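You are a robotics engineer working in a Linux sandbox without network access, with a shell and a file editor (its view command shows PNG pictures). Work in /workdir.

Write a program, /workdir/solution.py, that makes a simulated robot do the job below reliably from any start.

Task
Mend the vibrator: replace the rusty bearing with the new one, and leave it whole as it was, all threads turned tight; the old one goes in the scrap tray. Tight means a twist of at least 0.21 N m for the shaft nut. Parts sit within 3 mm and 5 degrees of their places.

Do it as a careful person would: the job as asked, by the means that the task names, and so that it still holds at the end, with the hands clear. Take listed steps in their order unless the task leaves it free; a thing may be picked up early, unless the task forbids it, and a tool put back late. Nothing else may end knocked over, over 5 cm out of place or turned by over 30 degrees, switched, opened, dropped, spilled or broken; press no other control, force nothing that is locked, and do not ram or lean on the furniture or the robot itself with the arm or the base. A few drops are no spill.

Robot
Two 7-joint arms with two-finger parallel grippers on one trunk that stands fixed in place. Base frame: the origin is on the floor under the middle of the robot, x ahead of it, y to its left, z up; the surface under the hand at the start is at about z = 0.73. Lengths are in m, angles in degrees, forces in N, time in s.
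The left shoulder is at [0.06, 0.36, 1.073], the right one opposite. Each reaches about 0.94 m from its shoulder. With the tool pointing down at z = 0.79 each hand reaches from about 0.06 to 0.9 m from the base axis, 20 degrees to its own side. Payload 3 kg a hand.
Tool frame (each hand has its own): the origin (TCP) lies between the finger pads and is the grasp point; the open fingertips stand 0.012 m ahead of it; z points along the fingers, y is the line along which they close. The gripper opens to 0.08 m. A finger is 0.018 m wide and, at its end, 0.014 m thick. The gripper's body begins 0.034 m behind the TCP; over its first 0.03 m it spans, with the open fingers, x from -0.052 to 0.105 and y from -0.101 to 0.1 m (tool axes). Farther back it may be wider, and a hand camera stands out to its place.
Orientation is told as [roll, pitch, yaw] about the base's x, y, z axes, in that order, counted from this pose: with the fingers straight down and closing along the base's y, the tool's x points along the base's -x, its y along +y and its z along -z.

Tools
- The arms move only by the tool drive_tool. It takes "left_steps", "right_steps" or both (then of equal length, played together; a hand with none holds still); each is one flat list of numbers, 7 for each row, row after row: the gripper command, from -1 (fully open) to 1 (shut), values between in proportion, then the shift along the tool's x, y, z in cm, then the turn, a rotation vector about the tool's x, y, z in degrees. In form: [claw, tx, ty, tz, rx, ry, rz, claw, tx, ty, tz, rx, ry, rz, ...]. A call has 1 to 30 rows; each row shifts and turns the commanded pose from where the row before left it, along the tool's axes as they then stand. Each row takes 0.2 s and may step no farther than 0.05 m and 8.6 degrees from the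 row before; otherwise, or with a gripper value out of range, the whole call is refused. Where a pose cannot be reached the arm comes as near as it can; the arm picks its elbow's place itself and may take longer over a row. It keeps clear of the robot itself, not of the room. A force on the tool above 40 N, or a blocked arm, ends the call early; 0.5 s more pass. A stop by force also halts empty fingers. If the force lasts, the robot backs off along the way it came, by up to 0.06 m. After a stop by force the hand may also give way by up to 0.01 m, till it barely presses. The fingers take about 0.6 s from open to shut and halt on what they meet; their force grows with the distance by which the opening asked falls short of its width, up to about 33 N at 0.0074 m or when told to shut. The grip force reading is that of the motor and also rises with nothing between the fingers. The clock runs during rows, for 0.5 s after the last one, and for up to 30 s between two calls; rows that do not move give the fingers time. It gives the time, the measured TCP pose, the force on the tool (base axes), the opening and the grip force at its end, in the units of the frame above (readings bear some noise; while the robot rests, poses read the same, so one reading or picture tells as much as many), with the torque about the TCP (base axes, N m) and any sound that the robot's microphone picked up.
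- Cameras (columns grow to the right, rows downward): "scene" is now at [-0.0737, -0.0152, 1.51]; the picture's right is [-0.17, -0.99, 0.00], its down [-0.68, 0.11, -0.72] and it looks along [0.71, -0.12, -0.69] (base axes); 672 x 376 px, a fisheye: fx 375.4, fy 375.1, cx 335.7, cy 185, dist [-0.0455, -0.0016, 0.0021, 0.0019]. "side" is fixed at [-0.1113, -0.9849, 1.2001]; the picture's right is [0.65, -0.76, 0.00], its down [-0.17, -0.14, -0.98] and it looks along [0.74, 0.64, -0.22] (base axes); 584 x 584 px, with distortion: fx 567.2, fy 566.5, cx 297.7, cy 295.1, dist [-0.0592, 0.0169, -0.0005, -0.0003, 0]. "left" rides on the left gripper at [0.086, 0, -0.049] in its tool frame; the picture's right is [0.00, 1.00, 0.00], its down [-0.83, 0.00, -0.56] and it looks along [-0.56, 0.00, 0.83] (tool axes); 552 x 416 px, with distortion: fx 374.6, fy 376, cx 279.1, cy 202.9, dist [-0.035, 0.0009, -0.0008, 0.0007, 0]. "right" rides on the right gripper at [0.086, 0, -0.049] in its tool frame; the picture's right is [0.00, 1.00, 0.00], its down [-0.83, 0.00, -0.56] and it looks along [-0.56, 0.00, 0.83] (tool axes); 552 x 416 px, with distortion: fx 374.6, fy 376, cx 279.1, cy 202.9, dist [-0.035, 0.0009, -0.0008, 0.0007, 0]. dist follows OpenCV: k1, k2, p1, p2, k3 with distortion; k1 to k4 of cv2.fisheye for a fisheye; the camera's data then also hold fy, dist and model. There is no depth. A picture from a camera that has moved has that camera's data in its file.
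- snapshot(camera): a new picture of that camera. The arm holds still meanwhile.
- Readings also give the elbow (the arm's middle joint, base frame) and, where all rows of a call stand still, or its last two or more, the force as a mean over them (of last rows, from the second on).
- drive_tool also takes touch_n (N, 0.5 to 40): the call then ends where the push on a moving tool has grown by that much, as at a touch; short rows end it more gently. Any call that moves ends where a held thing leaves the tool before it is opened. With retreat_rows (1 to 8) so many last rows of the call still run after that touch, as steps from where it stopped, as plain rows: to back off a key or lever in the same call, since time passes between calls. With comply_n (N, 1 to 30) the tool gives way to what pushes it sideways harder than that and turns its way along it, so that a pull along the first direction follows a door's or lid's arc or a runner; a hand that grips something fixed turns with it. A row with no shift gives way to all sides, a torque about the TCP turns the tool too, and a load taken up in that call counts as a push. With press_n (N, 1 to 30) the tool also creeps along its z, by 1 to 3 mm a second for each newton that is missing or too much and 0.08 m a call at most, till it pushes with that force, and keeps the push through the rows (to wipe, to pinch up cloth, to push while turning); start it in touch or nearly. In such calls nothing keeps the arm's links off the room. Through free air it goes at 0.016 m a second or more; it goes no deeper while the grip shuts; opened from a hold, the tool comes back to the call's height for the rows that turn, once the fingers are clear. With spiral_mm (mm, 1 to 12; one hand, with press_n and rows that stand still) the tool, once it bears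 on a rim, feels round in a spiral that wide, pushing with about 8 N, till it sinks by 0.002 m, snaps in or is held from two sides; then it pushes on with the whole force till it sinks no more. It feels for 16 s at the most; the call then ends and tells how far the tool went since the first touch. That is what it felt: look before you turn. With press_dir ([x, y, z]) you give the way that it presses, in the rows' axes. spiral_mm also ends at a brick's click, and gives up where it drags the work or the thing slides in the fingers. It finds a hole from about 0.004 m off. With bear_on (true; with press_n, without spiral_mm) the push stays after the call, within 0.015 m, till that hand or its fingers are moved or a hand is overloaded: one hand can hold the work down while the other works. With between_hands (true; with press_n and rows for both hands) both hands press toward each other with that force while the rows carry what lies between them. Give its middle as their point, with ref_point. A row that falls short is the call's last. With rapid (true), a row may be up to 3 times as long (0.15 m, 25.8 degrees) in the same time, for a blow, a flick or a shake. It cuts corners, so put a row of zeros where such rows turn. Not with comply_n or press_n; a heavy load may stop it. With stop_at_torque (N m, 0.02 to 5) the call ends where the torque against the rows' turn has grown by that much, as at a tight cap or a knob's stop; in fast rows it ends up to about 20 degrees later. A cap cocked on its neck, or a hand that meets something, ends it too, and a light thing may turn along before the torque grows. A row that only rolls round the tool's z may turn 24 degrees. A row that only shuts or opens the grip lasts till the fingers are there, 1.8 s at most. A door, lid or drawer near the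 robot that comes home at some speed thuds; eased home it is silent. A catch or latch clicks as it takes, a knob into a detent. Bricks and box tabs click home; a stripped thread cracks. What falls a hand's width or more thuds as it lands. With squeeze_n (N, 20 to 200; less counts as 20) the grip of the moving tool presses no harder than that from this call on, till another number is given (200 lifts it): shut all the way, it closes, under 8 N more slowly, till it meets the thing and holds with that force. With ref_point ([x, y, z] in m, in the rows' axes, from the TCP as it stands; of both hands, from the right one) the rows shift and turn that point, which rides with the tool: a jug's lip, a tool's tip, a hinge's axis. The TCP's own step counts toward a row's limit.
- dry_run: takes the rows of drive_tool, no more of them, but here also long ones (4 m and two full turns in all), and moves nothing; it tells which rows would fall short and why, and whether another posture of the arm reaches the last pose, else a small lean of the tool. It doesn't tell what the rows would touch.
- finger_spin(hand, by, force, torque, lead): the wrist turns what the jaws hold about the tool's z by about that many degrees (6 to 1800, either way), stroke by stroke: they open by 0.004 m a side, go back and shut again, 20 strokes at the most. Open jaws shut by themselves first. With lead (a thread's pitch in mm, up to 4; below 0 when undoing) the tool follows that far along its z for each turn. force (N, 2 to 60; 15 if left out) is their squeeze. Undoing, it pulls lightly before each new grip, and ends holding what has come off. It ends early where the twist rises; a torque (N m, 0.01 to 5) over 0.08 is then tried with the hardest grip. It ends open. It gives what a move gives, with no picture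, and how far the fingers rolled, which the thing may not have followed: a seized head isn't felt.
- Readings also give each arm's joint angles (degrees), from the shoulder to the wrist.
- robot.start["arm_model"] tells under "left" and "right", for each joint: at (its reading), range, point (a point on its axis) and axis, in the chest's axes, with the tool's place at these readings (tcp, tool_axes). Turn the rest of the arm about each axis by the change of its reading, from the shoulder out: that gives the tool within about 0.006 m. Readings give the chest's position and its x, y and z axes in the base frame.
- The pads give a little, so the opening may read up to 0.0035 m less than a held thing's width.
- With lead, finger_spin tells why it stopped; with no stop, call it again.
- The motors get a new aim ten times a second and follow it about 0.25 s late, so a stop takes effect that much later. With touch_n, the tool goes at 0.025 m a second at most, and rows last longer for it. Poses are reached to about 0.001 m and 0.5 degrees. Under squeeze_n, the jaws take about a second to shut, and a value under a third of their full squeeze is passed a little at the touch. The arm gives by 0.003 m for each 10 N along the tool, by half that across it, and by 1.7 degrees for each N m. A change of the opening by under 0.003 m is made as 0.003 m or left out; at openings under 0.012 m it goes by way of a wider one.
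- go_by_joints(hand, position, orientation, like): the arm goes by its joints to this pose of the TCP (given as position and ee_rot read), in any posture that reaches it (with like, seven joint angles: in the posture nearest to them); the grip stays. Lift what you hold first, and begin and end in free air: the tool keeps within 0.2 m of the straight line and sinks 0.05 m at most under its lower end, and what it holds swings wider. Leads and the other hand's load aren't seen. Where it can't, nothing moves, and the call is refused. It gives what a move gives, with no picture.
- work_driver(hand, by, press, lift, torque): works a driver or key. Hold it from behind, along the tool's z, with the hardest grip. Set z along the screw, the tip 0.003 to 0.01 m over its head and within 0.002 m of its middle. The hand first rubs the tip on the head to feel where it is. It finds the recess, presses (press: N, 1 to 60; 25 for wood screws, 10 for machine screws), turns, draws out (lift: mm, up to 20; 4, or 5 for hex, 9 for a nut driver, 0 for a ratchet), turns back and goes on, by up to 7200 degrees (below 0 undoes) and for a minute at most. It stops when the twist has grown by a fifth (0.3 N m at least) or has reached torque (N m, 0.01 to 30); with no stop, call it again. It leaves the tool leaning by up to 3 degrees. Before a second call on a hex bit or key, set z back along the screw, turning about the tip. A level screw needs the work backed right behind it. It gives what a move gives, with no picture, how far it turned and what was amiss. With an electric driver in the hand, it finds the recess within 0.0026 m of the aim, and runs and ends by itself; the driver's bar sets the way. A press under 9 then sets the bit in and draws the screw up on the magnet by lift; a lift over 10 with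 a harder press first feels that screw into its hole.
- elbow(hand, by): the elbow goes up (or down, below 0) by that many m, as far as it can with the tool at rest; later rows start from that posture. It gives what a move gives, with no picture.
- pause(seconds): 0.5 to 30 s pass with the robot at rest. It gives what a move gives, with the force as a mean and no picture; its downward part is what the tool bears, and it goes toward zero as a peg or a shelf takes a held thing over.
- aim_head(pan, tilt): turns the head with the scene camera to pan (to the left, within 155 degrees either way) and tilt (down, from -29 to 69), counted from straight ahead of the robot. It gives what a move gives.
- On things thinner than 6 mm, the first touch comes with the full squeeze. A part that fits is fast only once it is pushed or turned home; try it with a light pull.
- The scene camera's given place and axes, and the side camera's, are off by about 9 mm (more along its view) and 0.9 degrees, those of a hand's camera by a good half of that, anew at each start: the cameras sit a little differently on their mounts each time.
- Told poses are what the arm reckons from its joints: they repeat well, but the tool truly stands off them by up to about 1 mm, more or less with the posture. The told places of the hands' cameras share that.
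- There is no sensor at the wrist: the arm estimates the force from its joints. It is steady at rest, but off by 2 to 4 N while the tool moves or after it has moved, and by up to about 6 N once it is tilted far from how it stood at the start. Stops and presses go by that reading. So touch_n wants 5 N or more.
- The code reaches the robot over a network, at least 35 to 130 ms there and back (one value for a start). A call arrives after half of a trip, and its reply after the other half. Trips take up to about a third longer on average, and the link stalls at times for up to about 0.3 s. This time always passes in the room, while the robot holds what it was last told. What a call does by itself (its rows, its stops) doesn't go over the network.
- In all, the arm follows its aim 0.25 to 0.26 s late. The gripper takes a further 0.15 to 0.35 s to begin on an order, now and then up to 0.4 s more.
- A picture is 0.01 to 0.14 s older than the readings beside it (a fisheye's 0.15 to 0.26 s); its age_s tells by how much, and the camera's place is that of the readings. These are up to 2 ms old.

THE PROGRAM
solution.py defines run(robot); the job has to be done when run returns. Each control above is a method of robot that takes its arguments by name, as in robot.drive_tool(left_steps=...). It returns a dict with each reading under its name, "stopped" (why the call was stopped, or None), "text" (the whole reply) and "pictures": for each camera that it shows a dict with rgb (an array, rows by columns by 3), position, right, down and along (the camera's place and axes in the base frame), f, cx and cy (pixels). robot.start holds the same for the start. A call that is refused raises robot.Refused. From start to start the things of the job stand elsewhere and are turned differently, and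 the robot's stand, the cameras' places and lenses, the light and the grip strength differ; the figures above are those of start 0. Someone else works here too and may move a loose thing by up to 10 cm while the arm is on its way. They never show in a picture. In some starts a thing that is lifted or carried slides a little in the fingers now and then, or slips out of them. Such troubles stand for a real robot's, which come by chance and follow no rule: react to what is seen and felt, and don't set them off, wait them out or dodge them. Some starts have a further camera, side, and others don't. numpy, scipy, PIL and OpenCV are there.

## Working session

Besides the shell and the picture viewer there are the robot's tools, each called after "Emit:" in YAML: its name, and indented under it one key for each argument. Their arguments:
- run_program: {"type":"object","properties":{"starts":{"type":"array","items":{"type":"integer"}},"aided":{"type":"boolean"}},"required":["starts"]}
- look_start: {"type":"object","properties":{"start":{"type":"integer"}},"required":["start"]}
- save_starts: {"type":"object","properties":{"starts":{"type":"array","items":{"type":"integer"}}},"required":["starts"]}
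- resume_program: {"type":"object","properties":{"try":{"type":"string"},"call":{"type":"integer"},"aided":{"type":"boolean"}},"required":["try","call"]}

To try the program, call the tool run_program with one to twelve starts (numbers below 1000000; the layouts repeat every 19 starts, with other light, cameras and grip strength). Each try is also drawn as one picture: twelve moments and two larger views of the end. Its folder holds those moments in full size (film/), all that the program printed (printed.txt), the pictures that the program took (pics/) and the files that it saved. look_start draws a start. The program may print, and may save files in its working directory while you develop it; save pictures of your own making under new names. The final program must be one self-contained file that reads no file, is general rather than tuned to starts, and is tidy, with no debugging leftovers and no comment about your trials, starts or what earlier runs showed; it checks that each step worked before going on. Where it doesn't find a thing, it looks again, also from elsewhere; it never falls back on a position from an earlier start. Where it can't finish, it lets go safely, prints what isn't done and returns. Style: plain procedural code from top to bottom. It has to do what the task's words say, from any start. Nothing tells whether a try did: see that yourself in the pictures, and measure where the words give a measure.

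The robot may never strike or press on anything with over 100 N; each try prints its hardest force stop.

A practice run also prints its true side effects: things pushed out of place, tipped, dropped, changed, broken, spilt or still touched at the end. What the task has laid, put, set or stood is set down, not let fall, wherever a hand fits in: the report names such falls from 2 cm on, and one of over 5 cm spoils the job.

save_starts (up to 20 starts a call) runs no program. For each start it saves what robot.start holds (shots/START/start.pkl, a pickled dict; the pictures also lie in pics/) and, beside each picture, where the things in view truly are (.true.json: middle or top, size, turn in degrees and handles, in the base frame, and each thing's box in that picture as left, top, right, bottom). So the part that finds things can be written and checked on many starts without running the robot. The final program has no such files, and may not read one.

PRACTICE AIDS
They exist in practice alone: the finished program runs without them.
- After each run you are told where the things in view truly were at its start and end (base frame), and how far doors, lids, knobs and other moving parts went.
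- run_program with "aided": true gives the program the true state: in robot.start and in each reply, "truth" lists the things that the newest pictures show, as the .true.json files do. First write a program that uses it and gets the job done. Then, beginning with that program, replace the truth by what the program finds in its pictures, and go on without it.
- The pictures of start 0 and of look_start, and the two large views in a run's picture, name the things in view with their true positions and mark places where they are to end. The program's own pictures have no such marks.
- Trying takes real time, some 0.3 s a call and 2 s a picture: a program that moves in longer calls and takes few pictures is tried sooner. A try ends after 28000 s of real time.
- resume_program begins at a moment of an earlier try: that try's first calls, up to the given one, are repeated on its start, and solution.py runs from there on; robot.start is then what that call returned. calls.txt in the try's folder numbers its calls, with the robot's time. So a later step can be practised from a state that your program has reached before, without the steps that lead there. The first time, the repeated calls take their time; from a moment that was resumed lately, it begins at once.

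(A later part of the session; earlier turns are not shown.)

```bash
cd /workdir && sed -n '138,350p' runs/031_start171/trace.txt | grep -v "settle" | cut -c1-230
```

```text
DONE take_off nut
#108 [205] look<glance<glance<persist PIC scene
== take_off ['upper weight']
#109 [210] follow<follow<travel<lift_off r n=20  p [0.7195, -0.15, 0.9162] e [-0.1, 0.0, 88.9] F [1.0, 0.8, 0.6] Mz -0.03 o 0.0763 g 0.1 
#110 [213] follow<follow<move<feel r n=13 {'touch_n': 8} p [0.7195, -0.15, 0.8718] e [-0.1, 0.0, 89.0] F [1.0, -0.3, 1.6] Mz 0.0 o 0.0763 g 0.1 
#111 [213] look<lift_off<take_off<persist PIC right
        T spacer collar [0.73, -0.15, 0.843] -90.0 0
      find upper weight [731.1, -149.2, 857.9] yaw -179.0 tilt 0.0 q 0.53 [] 
#113 [216] jaws<close_on<lift_off<take_off r n=2  p [0.7189, -0.1495, 0.8721] e [0.0, 0.0, 91.0] F [-1.4, -0.8, 1.5] Mz -0.14 o 0.0526 g 43.9 
#114 [218] follow<follow<move<feel r n=10 {'touch_n': 12} p [0.7198, -0.1498, 0.9131] e [-0.1, 0.0, 90.9] F [-0.1, 0.5, -5.8] Mz -0.1 o 0.0526 g 43.8 
== set_down ['upper weight']
#115 [223] follow<follow<travel<set_down r n=17  p [0.5276, -0.2996, 0.7617] e [-0.1, 0.0, 88.8] F [0.0, 0.7, -2.4] Mz 0.0 o 0.0526 g 43.7 
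#116 [223] look<check_hold<check_hold<set_down PIC right
        T half-moon weight [0.636, -0.427, 0.736] -132.0 0
        T half-moon weight [0.528, -0.299, 0.756] -97.0 1
      held upper weight [540.0, -299.1, 747.1] yaw 172.7 tilt 0.8  change [-0.2, -0.6, -0.4] yaw -6.1 tilt 0.7
#117 [226] follow<follow<move<feel r n=17 {'touch_n': 7} p [0.5278, -0.2998, 0.7434] e [-0.1, 0.0, 88.9] F [0.5, 0.6, -1.7] Mz -0.14 o 0.0526 g 44.3 TOUCH row 12
#118 [228] jaws<let_go<lower_onto<set_down r n=2  p [0.5279, -0.2998, 0.7434] e [-0.1, 0.0, 88.8] F [0.7, 0.5, 0.8] Mz -0.16 o 0.0767 g 0.6 
#119 [229] follow<follow<move<lower_onto r n=3  p [0.5279, -0.2995, 0.803] e [-0.1, 0.0, 88.9] F [1.0, 0.0, -0.4] Mz -0.17 o 0.0763 g 0.1 
#120 [229] look<set_down<take_off<persist PIC right
        T half-moon weight [0.528, -0.3, 0.736] -97.0 0
      find upper weight [540.2, -300.1, 726.6] yaw 172.8 tilt 0.0 q 0.77 [0.26, 0.18, 0.12] 
DONE take_off upper weight
#121 [229] look<glance<glance<persist PIC scene
== take_off ['lower weight']
#122 [232] follow<follow<travel<lift_off r n=13  p [0.7184, -0.1498, 0.9162] e [0.0, 0.0, 88.9] F [0.5, 0.7, 1.7] Mz -0.09 o 0.0763 g 0.1 
#126 [239] follow<follow<move<feel r n=15 {'touch_n': 8} p [0.7193, -0.1503, 0.8624] e [-0.1, -0.1, 88.9] F [-0.1, -0.2, 1.1] Mz -0.05 o 0.0763 g 0.1 
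#127 [239] look<lift_off<take_off<persist PIC right
      find lower weight [729.9, -150.8, 849.6] yaw -177.5 tilt 0.0 q 0.23 [] NONE
Trouble with the lower weight: the lower weight is not to be seen on the motor.
== make_safe []
#128 [242] follow<follow<move<feel r n=13 {'touch_n': 20} p [0.7191, -0.15, 0.9217] e [0.0, 0.0, 88.9] F [1.4, 0.6, 1.0] Mz -0.11 o 0.0763 g 0.0 
== locate ['lower weight']
== search ['lower weight', 0.06]
#129 [246] follow<follow<travel<search r n=19  p [0.6878, -0.1278, 1.0146] e [0.2, 0.0, -27.5] F [2.4, 0.9, 0.9] Mz -0.19 o 0.0763 g 0.0 
#130 [246] look<search<<genexpr><locate PIC right
#131 [249] follow<follow<travel<search r n=9  p [0.6846, -0.1651, 1.0149] e [0.0, -0.2, 17.1] F [0.3, 0.7, 0.8] Mz -0.09 o 0.0763 g 0.1 
#132 [249] look<search<<genexpr><locate PIC right
#133 [251] follow<follow<travel<search r n=9  p [0.7083, -0.1933, 1.0147] e [-0.4, 0.0, 62.4] F [0.1, 0.6, 0.1] Mz -0.12 o 0.0763 g 0.2 
#134 [251] look<search<<genexpr><locate PIC right
      find lower weight [698.7, -97.3, 901.8] yaw 169.5 tilt 89.7 q 0.17 | [728.2, -91.3, 882.3] yaw 159.5 tilt 90.3 q 0.17 [0.17, 0.14, 0.14, 0.13] NONE
== search ['lower weight', 0.06]
#135 [256] follow<follow<travel<search r n=15  p [0.6884, -0.1282, 0.9745] e [-0.1, 0.0, -27.5] F [1.0, 1.0, 0.3] Mz -0.21 o 0.0763 g 0.0 
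#136 [256] look<search<<genexpr><locate PIC right
#137 [259] follow<follow<travel<search r n=9  p [0.6844, -0.1655, 0.9747] e [0.1, -0.2, 17.1] F [-0.8, 0.9, 0.5] Mz -0.09 o 0.0763 g 0.0 
#138 [259] look<search<<genexpr><locate PIC right
#139 [261] follow<follow<travel<search r n=9  p [0.7082, -0.1941, 0.9748] e [-0.2, 0.0, 62.4] F [1.3, 0.7, 1.0] Mz -0.11 o 0.0763 g 0.0 
#140 [261] look<search<<genexpr><locate PIC right
      find lower weight [748.6, -95.3, 865.9] yaw 151.9 tilt 97.1 q 0.19 | [737.3, -92.3, 865.3] yaw -15.0 tilt 80.4 q 0.15 [0.15, 0.15, 0.15, 0.14] NONE
== search ['lower weight', 0.17]
#141 [266] follow<follow<travel<search r n=17  p [0.6648, -0.0849, 0.946] e [0.2, 0.0, -45.1] F [0.4, -0.2, 0.2] Mz -0.18 o 0.0763 g 0.1 
#142 [266] look<search<<genexpr><locate PIC right
#143 [269] follow<follow<travel<search r n=9  p [0.6369, -0.1514, 0.946] e [0.2, -0.2, 0.0] F [0.8, -0.2, 0.3] Mz -0.15 o 0.0763 g 0.1 
#144 [269] look<search<<genexpr><locate PIC right
#145 [271] follow<follow<travel<search r n=9  p [0.6642, -0.2169, 0.946] e [-0.2, -0.1, 44.7] F [-0.1, 1.3, 0.0] Mz -0.11 o 0.0763 g 0.1 
#146 [271] look<search<<genexpr><locate PIC right
      find lower weight [774.4, 11.4, 747.2] yaw 134.8 tilt 89.1 q 0.17 | [737.3, 17.5, 768.9] yaw 101.6 tilt 88.8 q 0.14 [0.14, 0.13, 0.13, 0.12] NONE
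== search ['lower weight', 0.17]
#147 [276] follow<follow<travel<search r n=15  p [0.5573, 0.0373, 0.9457] e [0.2, -0.1, -47.6] F [1.0, 0.9, 0.9] Mz -0.09 o 0.0763 g 0.1 
#148 [276] look<search<<genexpr><locate PIC right
#149 [278] follow<follow<travel<search r n=9  p [0.5274, -0.0273, 0.9456] e [-0.2, 0.1, -2.6] F [0.7, 0.0, 1.2] Mz -0.14 o 0.0763 g 0.0 
#150 [278] look<search<<genexpr><locate PIC right
#151 [281] follow<follow<travel<search r n=9  p [0.5517, -0.0946, 0.9457] e [0.0, -0.1, 42.5] F [0.5, 1.0, 0.6] Mz -0.21 o 0.0763 g 0.2 
#152 [281] look<search<<genexpr><locate PIC right
      find lower weight [725.2, 112.4, 745.9] yaw -37.0 tilt 82.1 q 0.32 | [702.6, 99.1, 761.5] yaw -2.0 tilt 74.2 q 0.31 [0.31, 0.3, 0.28, 0.28] NONE
== search ['lower weight', 0.17]
#153 [288] follow<follow<travel<search r n=10  p [0.7466, -0.0358, 0.946] e [-0.2, 0.2, 2.3] F [0.2, 0.4, 0.8] Mz -0.16 o 0.0763 g 0.0 
#154 [288] look<search<<genexpr><locate PIC right
#155 [290] follow<follow<travel<search r n=9  p [0.7772, -0.1003, 0.9459] e [0.0, 0.1, 47.5] F [0.9, 1.9, 0.6] Mz -0.27 o 0.0763 g 0.1 
#156 [290] look<search<<genexpr><locate PIC right
      find lower weight [744.9, 97.5, 731.4] yaw 109.2 tilt 13.8 q 0.26 | [743.6, 66.5, 761.0] yaw 73.5 tilt 76.3 q 0.26 [0.26, 0.25, 0.25, 0.23] NONE
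== search ['lower weight', 0.17]
#157 [297] follow<follow<travel<search r n=14  p [0.5268, -0.2757, 0.9458] e [0.2, 0.0, 2.5] F [-0.1, 0.9, 0.2] Mz -0.14 o 0.0763 g 0.1 
#158 [297] look<search<<genexpr><locate PIC right
#159 [299] follow<follow<travel<search r n=9  p [0.5565, -0.3403, 0.9457] e [0.0, 0.0, 47.3] F [0.0, 0.0, 0.7] Mz -0.14 o 0.0763 g 0.1 
#160 [299] look<search<<genexpr><locate PIC right
#161 [302] follow<follow<travel<search r n=9  p [0.6235, -0.3647, 0.9456] e [0.0, 0.2, 92.2] F [-0.2, 1.0, 0.3] Mz -0.12 o 0.0763 g 0.0 
#162 [302] look<search<<genexpr><locate PIC right
      find lower weight [645.0, -434.7, 724.2] yaw 138.4 tilt 0.6 q 0.82 | [540.2, -300.3, 725.5] yaw 172.7 tilt 0.1 q 0.81 [0.81, 0.37, 0.34, 0.24] 
      find cover [558.6, -497.7, 726.1] yaw -3.5 tilt 0.0 q 0.35 [0.17, 0.14, 0.1] NONE
      find cover [559.3, -499.5, 726.4] yaw -3.1 tilt 0.0 q 0.23 [] NONE
      find cover [560.0, -499.5, 726.5] yaw -3.8 tilt 0.0 q 0.00 [] NONE
      find upper weight [540.3, -300.2, 725.3] yaw 172.4 tilt 0.0 q 0.82 [0.34, 0.34, 0.22] 
#163 [302] look<glance<glance<persist PIC scene
== take_off ['lower weight']
== restage ['lower weight']
== drag_clear ['lower weight']
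#164 [312] follow<follow<travel<drag_clear r n=15  p [0.6345, -0.4271, 0.7687] e [-0.1, 47.0, 68.4] F [2.7, 1.9, 2.2] Mz -0.28 o 0.0018 g 0.1 
#165 [314] follow<follow<move<feel r n=13 {'touch_n': 8} p [0.6356, -0.4267, 0.7561] e [-0.2, 47.0, 68.4] F [3.2, 2.5, 2.4] Mz -0.21 o 0.0018 g 0.1 TOUCH row 7 
#166 [315] follow<follow<move<drag_clear r n=2 {'touch_n': 15} p [0.6352, -0.4266, 0.756] e [-0.3, 47.0, 68.3] F [3.1, 2.6, 7.1] Mz -0.21 o 0.0018 g 0.2 
#167 [319] follow<follow<move<drag_clear r n=16 {'touch_n': 25} p [0.5697, -0.4035, 0.756] e [-0.5, 47.0, 68.1] F [7.3, -0.1, 6.9] Mz -0.39 o 0.0022 g 0.9 
#168 [320] follow<follow<move<drag_clear r n=3  p [0.5687, -0.4025, 0.814] e [-0.1, 46.9, 68.4] F [3.3, 1.9, 0.4] Mz -0.21 o 0.0018 g 0.0 
== locate ['lower weight']
== search ['lower weight', 0.17]
#169 [324] follow<follow<travel<search r n=17  p [0.488, -0.4345, 0.9466] e [0.1, 0.0, 14.8] F [1.5, 0.0, 0.5] Mz -0.23 o 0.0018 g 0.1 
#170 [324] look<search<<genexpr><locate PIC right
        T half-moon weight [0.601, -0.415, 0.736] -132.0 0
#171 [326] follow<follow<travel<search r n=9  p [0.5311, -0.4916, 0.9465] e [0.0, -0.2, 59.6] F [-0.2, 0.6, 0.5] Mz -0.15 o 0.0018 g 0.0 
#172 [326] look<search<<genexpr><locate PIC right
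#173 [329] follow<follow<travel<search r n=9  p [0.6018, -0.5014, 0.9465] e [0.2, -0.1, 104.6] F [0.0, 0.5, 0.3] Mz -0.13 o 0.0018 g 0.1 
#174 [329] look<search<<genexpr><locate PIC right
      find lower weight [541.5, -300.4, 725.6] yaw 173.0 tilt 0.6 q 0.78 | [610.9, -423.0, 725.8] yaw 138.0 tilt 0.7 q 0.54 [0.54, 0.41, 0.37, 0.32] TAKEN [610.9, -423.0, 725.8] yaw 138.0 tilt 0.0
      find cover [559.8, -500.1, 725.8] yaw 0.2 tilt 0.0 q 0.81 [0.18, 0.18] 
      find nut [461.8, -218.0, 726.8] yaw -144.8 tilt 0.0 q 0.28 [0.25] NONE
      find nut [462.2, -217.2, 725.6] yaw -142.9 tilt 0.0 q 0.77 [] 
      find upper weight [541.4, -300.4, 725.9] yaw 172.9 tilt 0.0 q 0.79 [0.38, 0.3, 0.28] 
== drag_clear ['lower weight']
#175 [339] follow<follow<travel<drag_clear r n=16  p [0.6006, -0.4144, 0.7706] e [0.1, 47.2, 69.0] F [3.5, 1.2, 1.0] Mz -0.21 o 0.0018 g 0.0 
#176 [341] follow<follow<move<feel r n=13 {'touch_n': 8} p [0.6017, -0.415, 0.756] e [0.1, 47.1, 69.0] F [3.2, 2.1, 1.5] Mz -0.2 o 0.0018 g 0.0 TOUCH row 8 
#177 [342] follow<follow<move<drag_clear r n=2 {'touch_n': 15} p [0.6016, -0.4147, 0.7559] e [0.0, 47.1, 68.9] F [3.2, 2.2, 6.0] Mz -0.15 o 0.0018 g 0.0 
#178 [346] follow<follow<move<drag_clear r n=15 {'touch_n': 25} p [0.5367, -0.3901, 0.7559] e [-0.3, 47.0, 68.7] F [7.0, 0.4, 6.8] Mz -0.4 o 0.0022 g 1.7 
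#179 [347] follow<follow<move<drag_clear r n=3  p [0.535, -0.3905, 0.8137] e [-0.1, 46.9, 69.1] F [4.3, 1.1, 0.7] Mz -0.37 o 0.0018 g 0.1 
== locate ['lower weight']
== search ['lower weight', 0.17]
#180 [351] follow<follow<travel<search r n=18  p [0.4525, -0.4114, 0.946] e [-0.1, 0.0, 8.5] F [0.9, 0.7, 1.1] Mz -0.12 o 0.0018 g 0.0 
#181 [351] look<search<<genexpr><locate PIC right
        T half-moon weight [0.568, -0.402, 0.736] -132.0 0
#182 [354] follow<follow<travel<search r n=9  p [0.4888, -0.4731, 0.9463] e [0.0, -0.1, 53.2] F [-0.3, 1.1, 0.0] Mz -0.19 o 0.0018 g 0.0 
#183 [354] look<search<<genexpr><locate PIC right
#184 [356] follow<follow<travel<search r n=9  p [0.558, -0.4907, 0.946] e [0.1, 0.0, 98.3] F [-0.9, 0.0, 1.0] Mz -0.24 o 0.0018 g 0.0 
#185 [356] look<search<<genexpr><locate PIC right
      find lower weight [541.9, -299.6, 724.9] yaw 173.1 tilt 0.6 q 0.80 | [578.2, -409.7, 724.7] yaw 137.7 tilt 0.6 q 0.63 [0.63, 0.42, 0.32, 0.31] TAKEN [578.2, -409.7, 724.7] yaw 137.7 tilt 0.0
      find cover [559.6, -499.6, 725.6] yaw 0.9 tilt 0.0 q 0.82 [0.24, 0.21, 0.14] 
      find nut [462.4, -216.3, 725.7] yaw -142.8 tilt 0.0 q 0.83 [0.35] 
      find upper weight [541.2, -300.0, 726.1] yaw 172.6 tilt 0.0 q 0.85 [0.82, 0.42, 0.41] 
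== drag_clear ['lower weight']
#186 [370] follow<follow<travel<drag_clear r n=30  p [0.5693, -0.3995, 0.7693] e [0.3, -20.0, -79.9] F [1.6, 1.9, 1.2] Mz -0.01 o 0.0018 g 0.0 
#187 [372] follow<follow<move<feel r n=13 {'touch_n': 8} p [0.5695, -0.3992, 0.7566] e [0.2, -19.9, -79.8] F [1.5, 0.9, 2.4] Mz -0.08 o 0.0018 g 0.4 TOUCH row 7 
#188 [373] follow<follow<move<drag_clear r n=2 {'touch_n': 15} p [0.5694, -0.3991, 0.7566] e [0.3, -19.9, -79.8] F [0.2, 0.8, 7.9] Mz -0.09 o 0.0018 g 0.0 
#189 [376] follow<follow<move<drag_clear r n=16 {'touch_n': 25} p [0.4992, -0.3992, 0.7568] e [0.5, -20.0, -79.9] F [3.8, 1.1, 5.5] Mz -0.25 o 0.0018 g 0.8 
#190 [378] follow<follow<move<drag_clear r n=3  p [0.4984, -0.3993, 0.8145] e [0.2, -19.9, -79.8] F [2.5, 0.8, 0.0] Mz -0.16 o 0.0018 g 0.1 
== locate ['lower weight']
== search ['lower weight', 0.17]
#191 [380] park<use<search<<genexpr> r n=9  p [0.4991, -0.3988, 1.113] e [0.1, -19.9, -79.7] F [2.5, 0.8, 0.1] Mz -0.3 o 0.0018 g 0.1 
#192 [385] park<use<search<<genexpr> go_by_joints {'hand': 'right', 'position': [0.42, -0.5598000000000001, 1.113], 'orientation': [0, 0, -29.054604099077153], 'like': [-29.054604099077153, -25, 0, 138, 0, 67, 0]} 
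#193 [388] follow<follow<travel<search r n=14  p [0.449, -0.4805, 0.9459] e [-0.2, 0.0, 49.5] F [-0.3, 0.1, 0.4] Mz -0.07 o 0.0018 g 0.0 
#194 [388] look<search<<genexpr><locate PIC right
        T half-moon weight [0.53, -0.402, 0.736] -130.0 0
#195 [391] follow<follow<travel<search r n=9  p [0.5168, -0.5032, 0.9465] e [-0.1, 0.1, 94.6] F [0.9, -0.3, 0.7] Mz -0.27 o 0.0018 g 0.0 
#196 [391] look<search<<genexpr><locate PIC right
#197 [393] follow<follow<travel<search r n=9  p [0.5808, -0.4707, 0.947] e [0.1, 0.4, 139.3] F [0.9, -0.4, -0.1] Mz -0.12 o 0.0018 g 0.1 
#198 [393] look<search<<genexpr><locate PIC right
      find lower weight [541.7, -301.2, 724.7] yaw 173.0 tilt 0.6 q 0.77 | [540.6, -409.4, 725.0] yaw 139.2 tilt 0.9 q 0.52 [0.52, 0.4, 0.25, 0.24] TAKEN [540.6, -409.4, 725.0] yaw 139.2 tilt 0.0
      find cover [560.3, -500.6, 725.8] yaw 1.8 tilt 0.0 q 0.78 [0.17, 0.16, 0.14] 
      find nut [462.6, -217.2, 725.0] yaw -143.0 tilt 0.0 q 0.82 [0.77] 
      find upper weight [541.7, -300.8, 725.3] yaw 173.5 tilt 0.0 q 0.86 [0.77, 0.45, 0.38] 
== drag_clear ['lower weight']
#199 [408] follow<follow<travel<drag_clear r n=30  p [0.5334, -0.402, 0.8691] e [0.2, -20.3, -65.2] F [1.7, 0.9, 0.7] Mz -0.09 o 0.0018 g 0.1 
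#200 [409] follow<follow<travel<drag_clear r n=4  p [0.5331, -0.402, 0.7696] e [0.1, -20.1, -65.1] F [2.6, 1.0, 0.3] Mz -0.19 o 0.0018 g 0.1 
#201 [411] follow<follow<move<feel r n=13 {'touch_n': 8} p [0.5335, -0.4019, 0.7569] e [0.2, -20.0, -65.1] F [2.3, 0.9, 2.0] Mz -0.22 o 0.0018 g 0.1 TOUCH row 6 
#202 [412] follow<follow<move<drag_clear r n=2 {'touch_n': 15} p [0.5337, -0.4018, 0.7568] e [0.3, -20.0, -65.1] F [1.6, 0.3, 6.8] Mz -0.21 o 0.0014 g 0.0 
#203 [413] follow<follow<move<drag_clear r n=16 {'touch_n': 25} p [0.5335, -0.4015, 0.7568] e [0.2, -20.0, -65.0] F [1.4, 2.1, 6.4] Mz -0.2 o 0.0018 g 0.0 stopped in row 2 (right hand): the force on the tool passed its limit at 40
Trouble with the lower weight: stopped in row 2 (right hand): the force on the tool passed its limit at 40 N (the readings are from after the stop).
== make_safe []
#204 [416] follow<follow<move<feel r n=13 {'touch_n': 20} p [0.5333, -0.4017, 0.8163] e [0.2, -20.0, -65.0] F [2.3, 1.1, -0.8] Mz -0.34 o 0.0018 g 0.0 
== locate ['lower weight']
== search ['lower weight', 0.17]
#205 [420] follow<follow<travel<search r n=16  p [0.448, -0.4239, 0.9463] e [0.1, -0.1, 8.5] F [0.4, -0.4, 1.9] Mz -0.13 o 0.0018 g 0.1 
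#206 [420] look<search<<genexpr><locate PIC right
#207 [422] follow<follow<travel<search r n=9  p [0.4849, -0.4853, 0.9464] e [-0.2, -0.1, 53.7] F [1.6, 0.8, 0.5] Mz -0.21 o 0.0018 g 0.1 
#208 [422] look<search<<genexpr><locate PIC right
#209 [424] follow<follow<travel<search r n=9  p [0.5545, -0.502, 0.9467] e [-0.1, -0.2, 98.5] F [1.0, 0.6, -0.1] Mz -0.1 o 0.0018 g 0.2 
#210 [424] look<search<<genexpr><locate PIC right
      find lower weight [541.5, -298.4, 726.9] yaw 172.9 tilt 0.5 q 0.80 | [540.3, -406.8, 726.3] yaw 139.1 tilt 0.4 q 0.73 [0.73, 0.43, 0.37, 0.35] TAKEN [540.3, -406.8, 726.3] yaw 139.1 tilt 0.0
      find cover [559.9, -498.2, 725.9] yaw -0.4 tilt 0.0 q 0.81 [0.22, 0.18, 0.15] 
      find nut [462.7, -214.0, 725.8] yaw -142.3 tilt 0.0 q 0.78 [0.28] 
      find upper weight [541.7, -298.3, 726.5] yaw 172.6 tilt 0.0 q 0.83 [0.8, 0.39, 0.38] 
#211 [424] look<glance<glance<persist PIC scene
== take_off ['lower weight']
== restage ['lower weight']
== drag_clear ['lower weight']
#212 [434] park<use<drag_clear<restage r n=6  p [0.554, -0.5017, 1.1131] e [-0.1, -0.1, 98.5] F [0.6, 0.3, 1.6] Mz -0.14 o 0.0018 g 0.2 
#213 [437] park<use<drag_clear<restage go_by_joints {'hand': 'right', 'position': [0.42, -0.5598000000000001, 1.113], 'orientation': [0, 0, -29.054604099077153], 'like': [-29.054604099077153, -25, 0, 138, 0, 67, 0]} 
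#214 [441] follow<follow<travel<drag_clear r n=13  p [0.533, -0.3997, 0.7717] e [0.0, -20.0, -65.0] F [1.5, 1.3, 0.2] Mz -0.08 o 0.0018 g 0.1 
#215 [443] follow<follow<move<feel r n=13 {'touch_n': 8} p [0.5326, -0.3999, 0.7568] e [0.0, -19.9, -64.9] F [1.1, 0.5, -0.5] Mz -0.01 o 0.0018 g 0.2 TOUCH row 7 
#216 [444] follow<follow<move<drag_clear r n=2 {'touch_n': 15} p [0.5328, -0.4002, 0.7566] e [0.1, -20.0, -65.0] F [0.5, 0.8, 4.2] Mz 0.0 o 0.0018 g 0.1 
#217 [447] follow<follow<move<drag_clear r n=16 {'touch_n': 25} p [0.4631, -0.3992, 0.7567] e [0.3, -20.1, -65.2] F [5.4, 0.6, 7.1] Mz -0.26 o 0.0022 g 0.9 
#218 [449] follow<follow<move<drag_clear r n=3  p [0.462, -0.3992, 0.8145] e [0.0, -20.1, -65.0] F [2.0, 1.4, -0.6] Mz -0.24 o 0.0018 g 0.1 
== locate ['lower weight']
== search ['lower weight', 0.17]
#219 [451] park<use<search<<genexpr> r n=9  p [0.4618, -0.3981, 1.1129] e [0.1, -20.4, -64.8] F [1.5, 1.1, 0.0] Mz -0.13 o 0.0018 g 0.1 
#220 [457] park<use<search<<genexpr> go_by_joints {'hand': 'right', 'position': [0.42, -0.5599000000000001, 1.113], 'orientation': [0, 0, -29.054604099077153], 'like': [-29.054604099077153, -25, 0, 138, 0, 67, 0]} 
#221 [461] follow<follow<travel<search r n=19  p [0.4701, -0.5006, 0.9463] e [0.0, -0.1, 89.5] F [0.6, 0.4, 0.2] Mz -0.07 o 0.0018 g 0.0 
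#222 [461] look<search<<genexpr><locate PIC right
        T half-moon weight [0.491, -0.397, 0.736] -128.0 0
#223 [464] follow<follow<travel<search r n=9  p [0.5358, -0.4741, 0.9461] e [0.1, 0.1, 134.8] F [1.0, 0.6, 0.1] Mz -0.08 o 0.0018 g 0.1 
#224 [464] look<search<<genexpr><locate PIC right
#225 [466] follow<follow<travel<search r n=9  p [0.5641, -0.408, 0.9464] e [0.4, 0.2, 179.4] F [0.9, 1.0, -0.3] Mz -0.08 o 0.0018 g 0.0 
#226 [466] look<search<<genexpr><locate PIC right
      find lower weight [541.7, -300.8, 723.7] yaw 172.8 tilt 0.7 q 0.82 | [501.5, -404.4, 724.4] yaw 142.0 tilt 0.6 q 0.76 [0.76, 0.38, 0.37, 0.35] TAKEN [501.5, -404.4, 724.4] yaw 142.0 tilt 0.0
      find cover [560.7, -500.5, 725.9] yaw -1.6 tilt 0.0 q 0.78 [0.2, 0.2, 0.13] 
      find nut [462.2, -218.6, 723.8] yaw -141.0 tilt 0.0 q 0.46 [0.46, 0.35, 0.34] 
      find upper weight [541.6, -300.8, 724.1] yaw 173.0 tilt 0.0 q 0.85 [0.47, 0.33] 
== pick_up ['lower weight', 'right', np.float64(435.01635265334335), 47]
#227 [479] follow<follow<travel<pick_up r n=23  p [0.4909, -0.4023, 0.8021] e [-0.4, 46.9, 74.6] F [3.1, 1.5, 1.2] Mz -0.24 o 0.0767 g 0.0 
#228 [479] look<pick_up<restage<take_off PIC right
      find lower weight [499.7, -405.3, 726.1] yaw 142.1 tilt 0.0 q 0.73 [0.22, 0.17, 0.16] 
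#232 [485] follow<follow<move<feel r n=9 {'touch_n': 8} p [0.4887, -0.4034, 0.7441] e [-0.4, 46.9, 74.6] F [3.1, 2.3, 2.3] Mz -0.15 o 0.0767 g 0.4 
#233 [486] jaws<close_on<pick_up<restage r n=2  p [0.4885, -0.4033, 0.7441] e [-0.4, 46.9, 74.6] F [2.7, 2.9, 2.1] Mz -0.15 o 0.0526 g 44.2 
== set_down ['lower weight']
Giving up: 'lower weight'. Not done: take off (lower weight), take off (spacer), take off (old bearing), scrap (old bearing), put on (new bearing), put on (spacer), put on (lower weight), put on (upper weight), true up (upper weig
== make_safe []
== set_down ['lower weight']
Trouble in taking the hands clear: 'lower weight'.
#234 [487] follow<follow<move<feel r n=6 {'touch_n': 8} p [0.4885, -0.4033, 0.7441] e [-0.4, 46.9, 74.6] F [3.1, 2.6, 2.1] Mz -0.14 o 0.0526 g 44.4 TOUCH row 2 
#235 [489] jaws<let_go<stand_back<run r n=2  p [0.4885, -0.4033, 0.7441] e [-0.4, 46.9, 74.6] F [3.2, 2.8, 2.3] Mz -0.14 o 0.0763 g 0.0 
```

View /workdir/runs/031_start171/film.png

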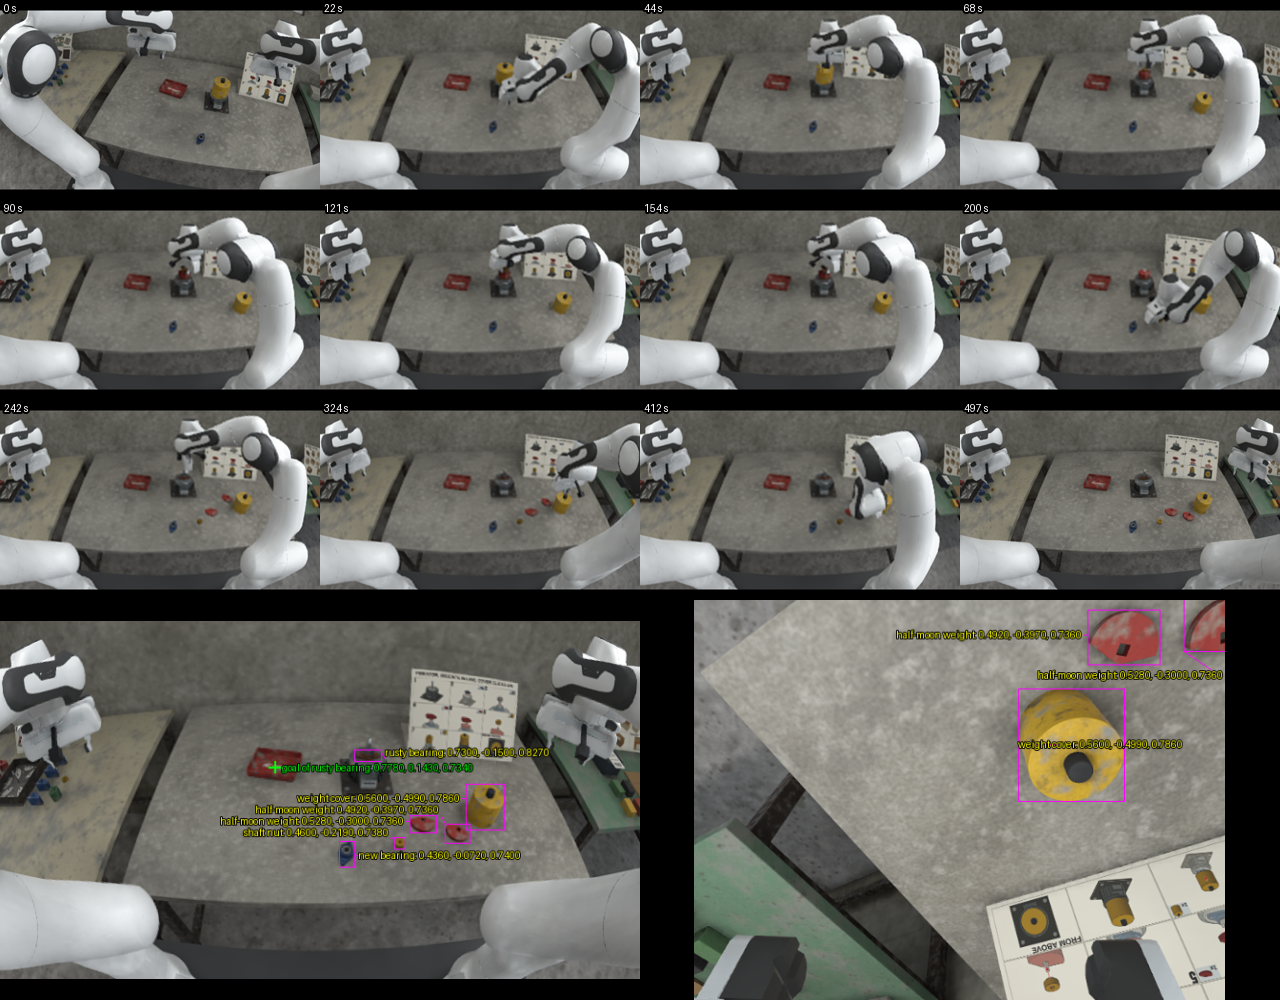

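```bash
cd /workdir && sed -n '1,75p' runs/031_start171/trace.txt | grep -v "settle" | cut -c1-200; grep -H "  mount" runs/0[23][0-9]_*/trace.txt | grep -v "02[0-3]" | cut -c6-120 | sed 's/.trace.txt: *mount//'
```

```text
#1 [3] follow<follow<travel<park r n=13  p [0.4195, -0.5601, 1.1128] e [0.1, -0.1, -28.9] F [1.1, 0.2, 1.0] Mz -0.22 o 0.0799 g 0.0 
#2 [7] follow<follow<travel<park l n=16  p [0.4194, 0.5606, 1.1134] e [0.0, 0.0, 29.0] F [-0.1, 0.9, -0.8] Mz 0.03 o 0.0799 g 0.1 
#3 [8] survey<run<_run<run aim_head {'pan': 0, 'tilt': 47} 
#4 [9] survey<run<_run<run pause {'seconds': 0.5} 
#5 [9] look<survey<run<_run PIC scene
        T new bearing [0.436, -0.072, 0.74] -19.0 0
        T weight cover [0.73, -0.15, 0.867] -90.0 0
        T scrap tray [0.778, 0.143, 0.734] -102.0 None
#6 [14] follow<follow<travel<use r n=15  p [0.4352, -0.2279, 0.9304] e [-0.2, -0.2, 19.4] F [0.7, 0.2, 0.7] Mz -0.17 o 0.0799 g 0.0 
#7 [14] look<use<survey<run PIC right
#8 [15] follow<follow<move<use r n=5  p [0.503, -0.2008, 0.8212] e [0.1, 0.1, -0.7] F [0.4, 1.0, 0.8] Mz -0.11 o 0.0799 g 0.0 
#9 [15] look<use<survey<run PIC right
        T scrap tray [0.778, 0.143, 0.745] -102.0 0
#10 [18] follow<follow<move<use r n=14  p [0.5141, -0.2093, 0.8222] e [0.1, 0.0, 99.6] F [0.1, 0.0, 1.3] Mz -0.13 o 0.0799 g 0.0 
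#11 [18] look<use<survey<run PIC right
#12 [22] follow<follow<move<use r n=13  p [0.5269, -0.1974, 0.83] e [0.3, 0.2, -170.8] F [0.3, -0.4, 0.0] Mz -0.19 o 0.0799 g 0.1 
#13 [22] look<use<survey<run PIC right
#14 [25] follow<follow<move<use r n=13  p [0.4693, -0.1637, 0.8149] e [0.2, 42.1, 139.4] F [2.8, 1.5, -1.0] Mz -0.45 o 0.0799 g 0.0 
#15 [25] look<use<survey<run PIC right
#16 [26] follow<follow<move<use r n=5  p [0.4572, -0.1523, 0.9334] e [0.1, 42.2, 139.4] F [2.8, 0.9, -2.2] Mz -0.28 o 0.0799 g 0.1 
#17 [26] look<use<survey<run PIC right
      mount right 0.53 [ 3.2 -6.2  6.7] [ 0.37  0.21 -0.25]
#18 [32] follow<follow<travel<spot_part r n=24  p [0.6958, -0.1557, 1.0565] e [-0.1, 0.2, 17.8] F [1.7, 1.8, 1.7] Mz -0.13 o 0.0799 g 0.1 
#19 [32] look<spot_part<survey<run PIC right
      find cover [730.5, -148.9, 807.0] yaw -1.2 tilt 0.0 q 0.80 [0.2, 0.19, 0.13] 
#20 [32] look<glance<glance<persist PIC scene
== take_off ['cover']
#21 [35] follow<follow<travel<lift_off r n=7  p [0.7308, -0.1495, 0.9392] e [-0.1, 0.0, -1.1] F [-0.4, 0.8, 0.3] Mz -0.06 o 0.05 g 0.1 
#25 [40] follow<follow<move<feel r n=8 {'touch_n': 8} p [0.7312, -0.1481, 0.914] e [-0.1, 0.0, -1.1] F [-0.3, 1.1, 2.9] Mz -0.03 o 0.05 g 0.0 
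#26 [40] look<lift_off<take_off<persist PIC right
      find cover [730.4, -150.1, 806.8] yaw -3.2 tilt 0.0 q 0.63 [] 
#29 [44] jaws<close_on<lift_off<take_off r n=2  p [0.7305, -0.1497, 0.9141] e [-0.2, -0.2, -3.1] F [1.1, 2.5, 3.7] Mz 0.05 o 0.0252 g 44.0 
#30 [46] follow<follow<move<lift_off r n=10 {'touch_n': 40} p [0.7306, -0.1503, 0.9286] e [-0.2, -0.2, -3.2] F [-0.3, 0.2, -1.9] Mz -0.19 o 0.0252 g 43.6  heard: pop
#31 [50] follow<follow<move<feel r n=17 {'touch_n': 12} p [0.7306, -0.1507, 1.0057] e [-0.2, -0.2, -3.2] F [0.0, -0.1, -2.0] Mz -0.1 o 0.0252 g 44.0 
== set_down ['cover']
#32 [56] follow<follow<travel<set_down r n=22  p [0.56, -0.4995, 0.8548] e [-0.3, 0.1, -3.2] F [0.9, 1.9, -1.8] Mz -0.04 o 0.0248 g 44.0 
#33 [56] look<check_hold<check_hold<set_down PIC right
        T weight cover [0.56, -0.5, 0.805] -87.0 0
      held cover [559.4, -499.9, 745.9] yaw -3.4 tilt 0.3  change [0.1, 0.2, -1.6] yaw -0.1 tilt 0.4
#34 [59] follow<follow<move<feel r n=17 {'touch_n': 7} p [0.5599, -0.4998, 0.8361] e [-0.3, 0.1, -3.1] F [-0.1, 1.2, -1.0] Mz -0.13 o 0.0248 g 43.8 TOUCH row 13
#35 [61] jaws<let_go<lower_onto<set_down r n=2  p [0.5604, -0.4989, 0.8359] e [0.2, 0.1, -3.1] F [-0.1, 0.8, 1.5] Mz -0.14 o 0.05 g 0.0 
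#36 [62] follow<follow<move<lower_onto r n=3  p [0.5598, -0.4989, 0.8958] e [0.2, 0.1, -3.1] F [0.9, -0.6, 1.0] Mz -0.13 o 0.05 g 0.1 
#37 [62] look<set_down<take_off<persist PIC right
        T weight cover [0.56, -0.499, 0.786] -86.0 0
      find cover [560.0, -499.5, 726.5] yaw -3.8 tilt 0.0 q 0.77 [0.13, 0.11, 0.09] 
DONE take_off cover
#38 [62] look<glance<glance<persist PIC scene
        T half-moon weight [0.718, -0.15, 0.855] -90.0 0
        T half-moon weight [0.718, -0.15, 0.867] -90.0 0
        T rusty bearing [0.73, -0.15, 0.827] -90.0 0
== take_off ['nut']
#39 [66] follow<follow<travel<note_weights r n=17  p [0.7318, -0.1485, 0.9386] e [-0.1, -0.1, -0.3] F [-0.1, 0.0, 1.2] Mz -0.16 o 0.0529 g 0.0 
#40 [66] look<note_weights<lift_off<take_off PIC right
        T shaft nut [0.73, -0.15, 0.881] -90.0 0
      find nut [730.2, -150.0, 869.8] yaw 29.1 tilt 0.0 q 0.85 [] 
      find upper weight [730.9, -149.9, 857.2] yaw 179.0 tilt 0.0 q 0.66 [] 
#41 [68] follow<follow<travel<lift_off r n=4  p [0.7309, -0.1497, 0.9163] e [-0.1, -0.1, -0.9] F [-0.7, 0.3, 1.2] Mz -0.01 o 0.0529 g 0.0 
#45 [73] follow<follow<move<feel r n=9 {'touch_n': 8} p [0.7304, -0.1505, 0.8857] e [0.0, -0.1, -0.9] F [-0.5, 0.2, 1.0] Mz -0.03 o 0.0529 g 0.0 
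#46 [73] look<lift_off<take_off<persist PIC right
        T half-moon weight [0.719, -0.15, 0.867] -90.0 0
      find nut [730.4, -150.5, 869.5] yaw 29.4 tilt 0.0 q 0.60 [] 
#47 [75] grip_nut<unscrew<lift_off<take_off r n=5  p [0.7303, -0.1496, 0.8857] e [0.0, 0.1, -60.8] F [1.5, 0.1, 2.3] Mz -0.14 o 0.04 g 0.0 
#50 [78] jaws<grip_nut<unscrew<lift_off r n=2  p [0.7307, -0.1506, 0.8859] e [0.1, 0.1, -60.8] F [1.3, 0.4, 1.6] Mz -0.12 o 0.0281 g 44.1 
#51 [84] unscrew<lift_off<take_off<persist r n=25  p [0.7301, -0.1492, 0.8874] e [-0.1, 0.2, -150.4] F [-2.9, 2.6, 2.0] Mz -0.05 o 0.0274 g 43.9 
#52 [88] grip_nut<unscrew<lift_off<take_off r n=14  p [0.7309, -0.1502, 0.8866] e [0.0, 0.2, -60.6] F [1.5, 1.0, 2.2] Mz -0.2 o 0.0403 g 0.1 
024_start116 right 0.10 [1.6 2.7 0.8] [ 0.4   0.02 -0.06]
024_start116 left 0.21 [-2.8  1.5  2.4] [-0.02 -0.29  0.03]
024_start119 right 0.18 [-1.8 -3.4 -5.3] [-0.1  -0.23 -0.01]
024_start119 left 0.07 [-3.4 -7.  -3.1] [-0.13  0.32 -0.88]
024_start120 right 0.15 [-1.5  1.8 -7.2] [ 0.05 -0.01  0.09]
024_start120 left 0.15 [-3.3  2.4 -2.6] [0.27 0.05 0.04]
024_start124 right 0.16 [-0.8 -8.7  4. ] [-0.3   0.38 -0.85]
024_start124 left 0.26 [-3.4 -1.7  3.8] [ 0.08 -0.18  0.78]
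024_start125 right 0.12 [-0.7  0.8  0.6] [-0.62 -0.01 -0.08]
024_start125 left 0.09 [-1.9  1.9  1.3] [ 0.06 -0.38 -0.17]
024_start126 right 0.13 [  3.1  -0.8 -10.2] [0.36 0.56 0.42]
024_start126 left 0.13 [-6.6 -3.2 -4.2] [0.03 0.26 0.05]
024_start127 right 0.14 [2.1 1.1 2.8] [ 0.13 -0.31 -0.19]
024_start127 left 0.15 [-1.1 -0.5  2.2] [0.4  0.37 0.23]
024_start128 right 0.07 [ 5.6 -7.7  2.5] [ 0.35  0.61 -0.28]
024_start128 left 0.18 [ 4.3 -2.4  1.5] [ 0.02 -0.31  0.17]
024_start129 right 0.10 [-3.4 -0.3 -0.7] [-0.25 -0.03 -0.23]
024_start129 left 0.15 [-0.8 -1.5  3.1] [ 0.21  0.26 -0.06]
024_start130 right 0.11 [-2.3  2.5  4.9] [-0.07 -0.14  0.21]
024_start130 left 0.12 [-2.5  1.2 -7. ] [-0.23 -0.79 -0.53]
024_start131 left 0.10 [-7.   3.3 18.1] [-0.39  0.1   0.26]
024_start132 right 0.17 [-2.2 -1.7 -0.6] [-0.07 -0.23 -0.04]
024_start132 left 0.22 [-4.7  0.7 -0.9] [ 0.09 -0.01 -0.14]
027_start119 right 0.15 [-1.7 -3.9 -5.5] [-0.18 -0.2  -0.12]
027_start126 right 0.19 [  3.3  -1.2 -10. ] [0.3  0.48 0.54]
027_start126 left 0.11 [-7.1 -3.6 -3.5] [ 0.02  0.36 -0.2 ]
027_start128 right 0.10 [ 5.3 -7.4  2.5] [ 0.35  0.69 -0.5 ]
027_start128 left 0.12 [ 3.9 -2.4  2.3] [ 0.04 -0.2  -0.12]
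027_start131 left 0.12 [-7.2  3.4 18.2] [-0.38  0.1   0.08]
027_start133 right 0.15 [-1.5  4.4 -2.4] [-0.01 -0.16  0.44]
027_start133 left 0.15 [ 4.2  2.5 -2.6] [-0.69  0.31 -0.26]
027_start134 right 0.13 [-2.5 -5.7 -5.5] [ 0.18 -0.07  0.49]
027_start134 left 0.12 [1.7 3.3 5.8] [ 0.   -0.22 -0.47]
027_start135 right 0.09 [ 5.2  1.8 -4.2] [ 0.36 -0.62 -0.15]
027_start135 left 0.11 [ 1.2 -3.3  4.6] [ 0.45  0.26 -0.14]
027_start136 right 0.16 [ 1.   0.3 14.4] [-0.4   0.28 -0.23]
027_start136 left 0.11 [-1.4  3.4 11.6] [ 0.82  0.17 -0.38]
027_start137 right 0.22 [-0.3  0.9  7.4] [ 0.15 -0.15 -0.59]
027_start137 left 0.16 [  8.7  -1.8 -14.3] [-0.52  0.28 -0.3 ]
027_start140 right 0.21 [-0.2  1.6 -3.9] [-0.25  0.32 -0.6 ]
027_start140 left 0.14 [-3.8  0.7  4.9] [-0.22  0.04 -0.1 ]
027_start141 right 0.08 [0.  5.5 2.7] [ 0.02 -0.25  0.38]
027_start141 left 0.13 [-4.1 -2.8  2.2] [-0.77  0.12  0.14]
027_start150 left 0.15 [-6.4 -0.9 12.7] [-0.05 -0.48 -0.28]
028_start119 right 0.15 [-1.5 -3.4 -6. ] [-0.09 -0.29  0.12]
028_start119 left 0.11 [-3.2 -6.9 -3.5] [-0.07  0.27 -0.72]
028_start126 right 0.08 [  3.1  -1.2 -10. ] [0.3  0.52 0.42]
028_start126 left 0.18 [-7.  -2.7 -4.6] [ 0.11  0.29 -0.02]
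028_start128 right 0.17 [ 5.7 -7.6  2.3] [ 0.34  0.68 -0.35]
028_start128 left 0.08 [ 4.5 -2.1  2.3] [ 0.07 -0.31  0.05]
028_start140 right 0.17 [-0.   1.  -3.1] [-0.28  0.25 -0.37]
028_start140 left 0.17 [-3.7 -0.4  6. ] [-0.35  0.03 -0.12]
029_start138 right 0.12 [-6.2  1.1 -3.2] [-0.04  0.01 -0.11]
029_start138 left 0.10 [-2.6  2.3  6.3] [-0.18  0.12 -0.32]
029_start142 right 0.09 [-4.  -1.5 -0.7] [-0.19  0.21  0.32]
029_start142 left 0.10 [3.7 1.1 6.2] [-0.73  0.44  0.59]
029_start143 right 0.14 [-1.  -1.5  2.4] [-0.22  0.17 -0.19]
029_start143 left 0.12 [-0.8 -1.  -2.2] [-0.23  0.14  0.23]
029_start144 right 0.07 [-3.2  6.1  9. ] [-0.22 -0.12 -0.26]
029_start144 left 0.11 [-2.   1.2 -4.4] [ 0.32 -0.04  0.39]
029_start145 right 0.11 [ -1.4   0.8 -10.2] [-0.15  0.05  0.05]
029_start145 left 0.14 [-3.2  1.4 12.5] [ 0.25 -0.26  0.19]
029_start146 right 0.21 [0.1 7.7 5.1] [ 0.08  0.27 -0.54]
029_start146 left 0.17 [ 3.2 -1.9  5.4] [-0.25 -0.26  0.16]
029_start147 right 0.15 [0.1 5.4 7.9] [-0.39  0.42  0.12]
029_start147 left 0.19 [ 2.  -1.6 -5.4] [-0.4   0.34 -0.39]
029_start148 right 0.10 [-1.3 -0.7 -4.6] [-0.29  0.18  0.23]
029_start148 left 0.09 [-7.7  4.3  4.3] [-0.59  0.12 -0.19]
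029_start149 right 0.11 [  1.1   0.8 -10. ] [0.03 0.09 0.48]
029_start149 left 0.08 [ 1.  -2.7  4.6] [ 0.42  0.57 -0.61]
029_start151 right 0.21 [-1.  -2.2  4.8] [-0.16  0.22 -0.29]
029_start151 left 0.14 [ 3.2 -0.6  3.2] [ 0.25 -0.16 -0.48]
029_start152 right 0.09 [ 0.5 -2.2  5.2] [0.24 0.15 0.02]
029_start152 left 0.07 [-2.4  4.4 -0. ] [ 0.3  -0.25 -0.13]
029_start153 right 0.10 [-4.   2.6  7.5] [-0.07 -0.1  -0.4 ]
029_start153 left 0.16 [-0.1  0.8  9.1] [-0.14 -0.1  -0.08]
030_start160 right 0.13 [  1.2   1.7 -10.6] [-0.09  0.25 -0.5 ]
030_start160 left 0.17 [ 2.9  0.8 -2.2] [-0.94  0.16 -0.11]
030_start161 right 0.10 [ 1.7  2.7 19. ] [-0.    0.05  0.73]
030_start161 left 0.17 [0.2 2.4 1.8] [-0.11 -0.06  0.32]
030_start169 left 0.31 [ 1.6 -1.7 11.3] [-0.13  0.12  0.42]
031_start171 right 0.53 [ 3.2 -6.2  6.7] [ 0.37  0.21 -0.25]
031_start173 right 0.16 [-3.9 -1.9  3.9] [ 0.2  -0.01  0.57]
031_start175 right 0.12 [ 1.8 -2.1  6.1] [-0.03  0.11  0.17]
031_start175 left 0.10 [ 0.8  4.  11.3] [ 0.05 -0.35  0.27]
031_start176 right 0.17 [-0.2  4.7  2. ] [0.34 0.03 0.07]
031_start176 left 0.10 [-3.2  0.8 -6.5] [-0.1  -0.27 -0.26]
031_start181 right 0.15 [-9.4  0.6  5.3] [-0.05  0.6   0.31]
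031_start181 left 0.09 [-2.5 -1.2  0.1] [-0.5   0.25 -0.04]
031_start188 left 0.12 [ 0.7 -1.6  0.6] [ 0.04  0.31 -0.17]
031_start188 right 0.07 [-7.7  0.6 -8.6] [ 0.22  0.21 -0.15]
```

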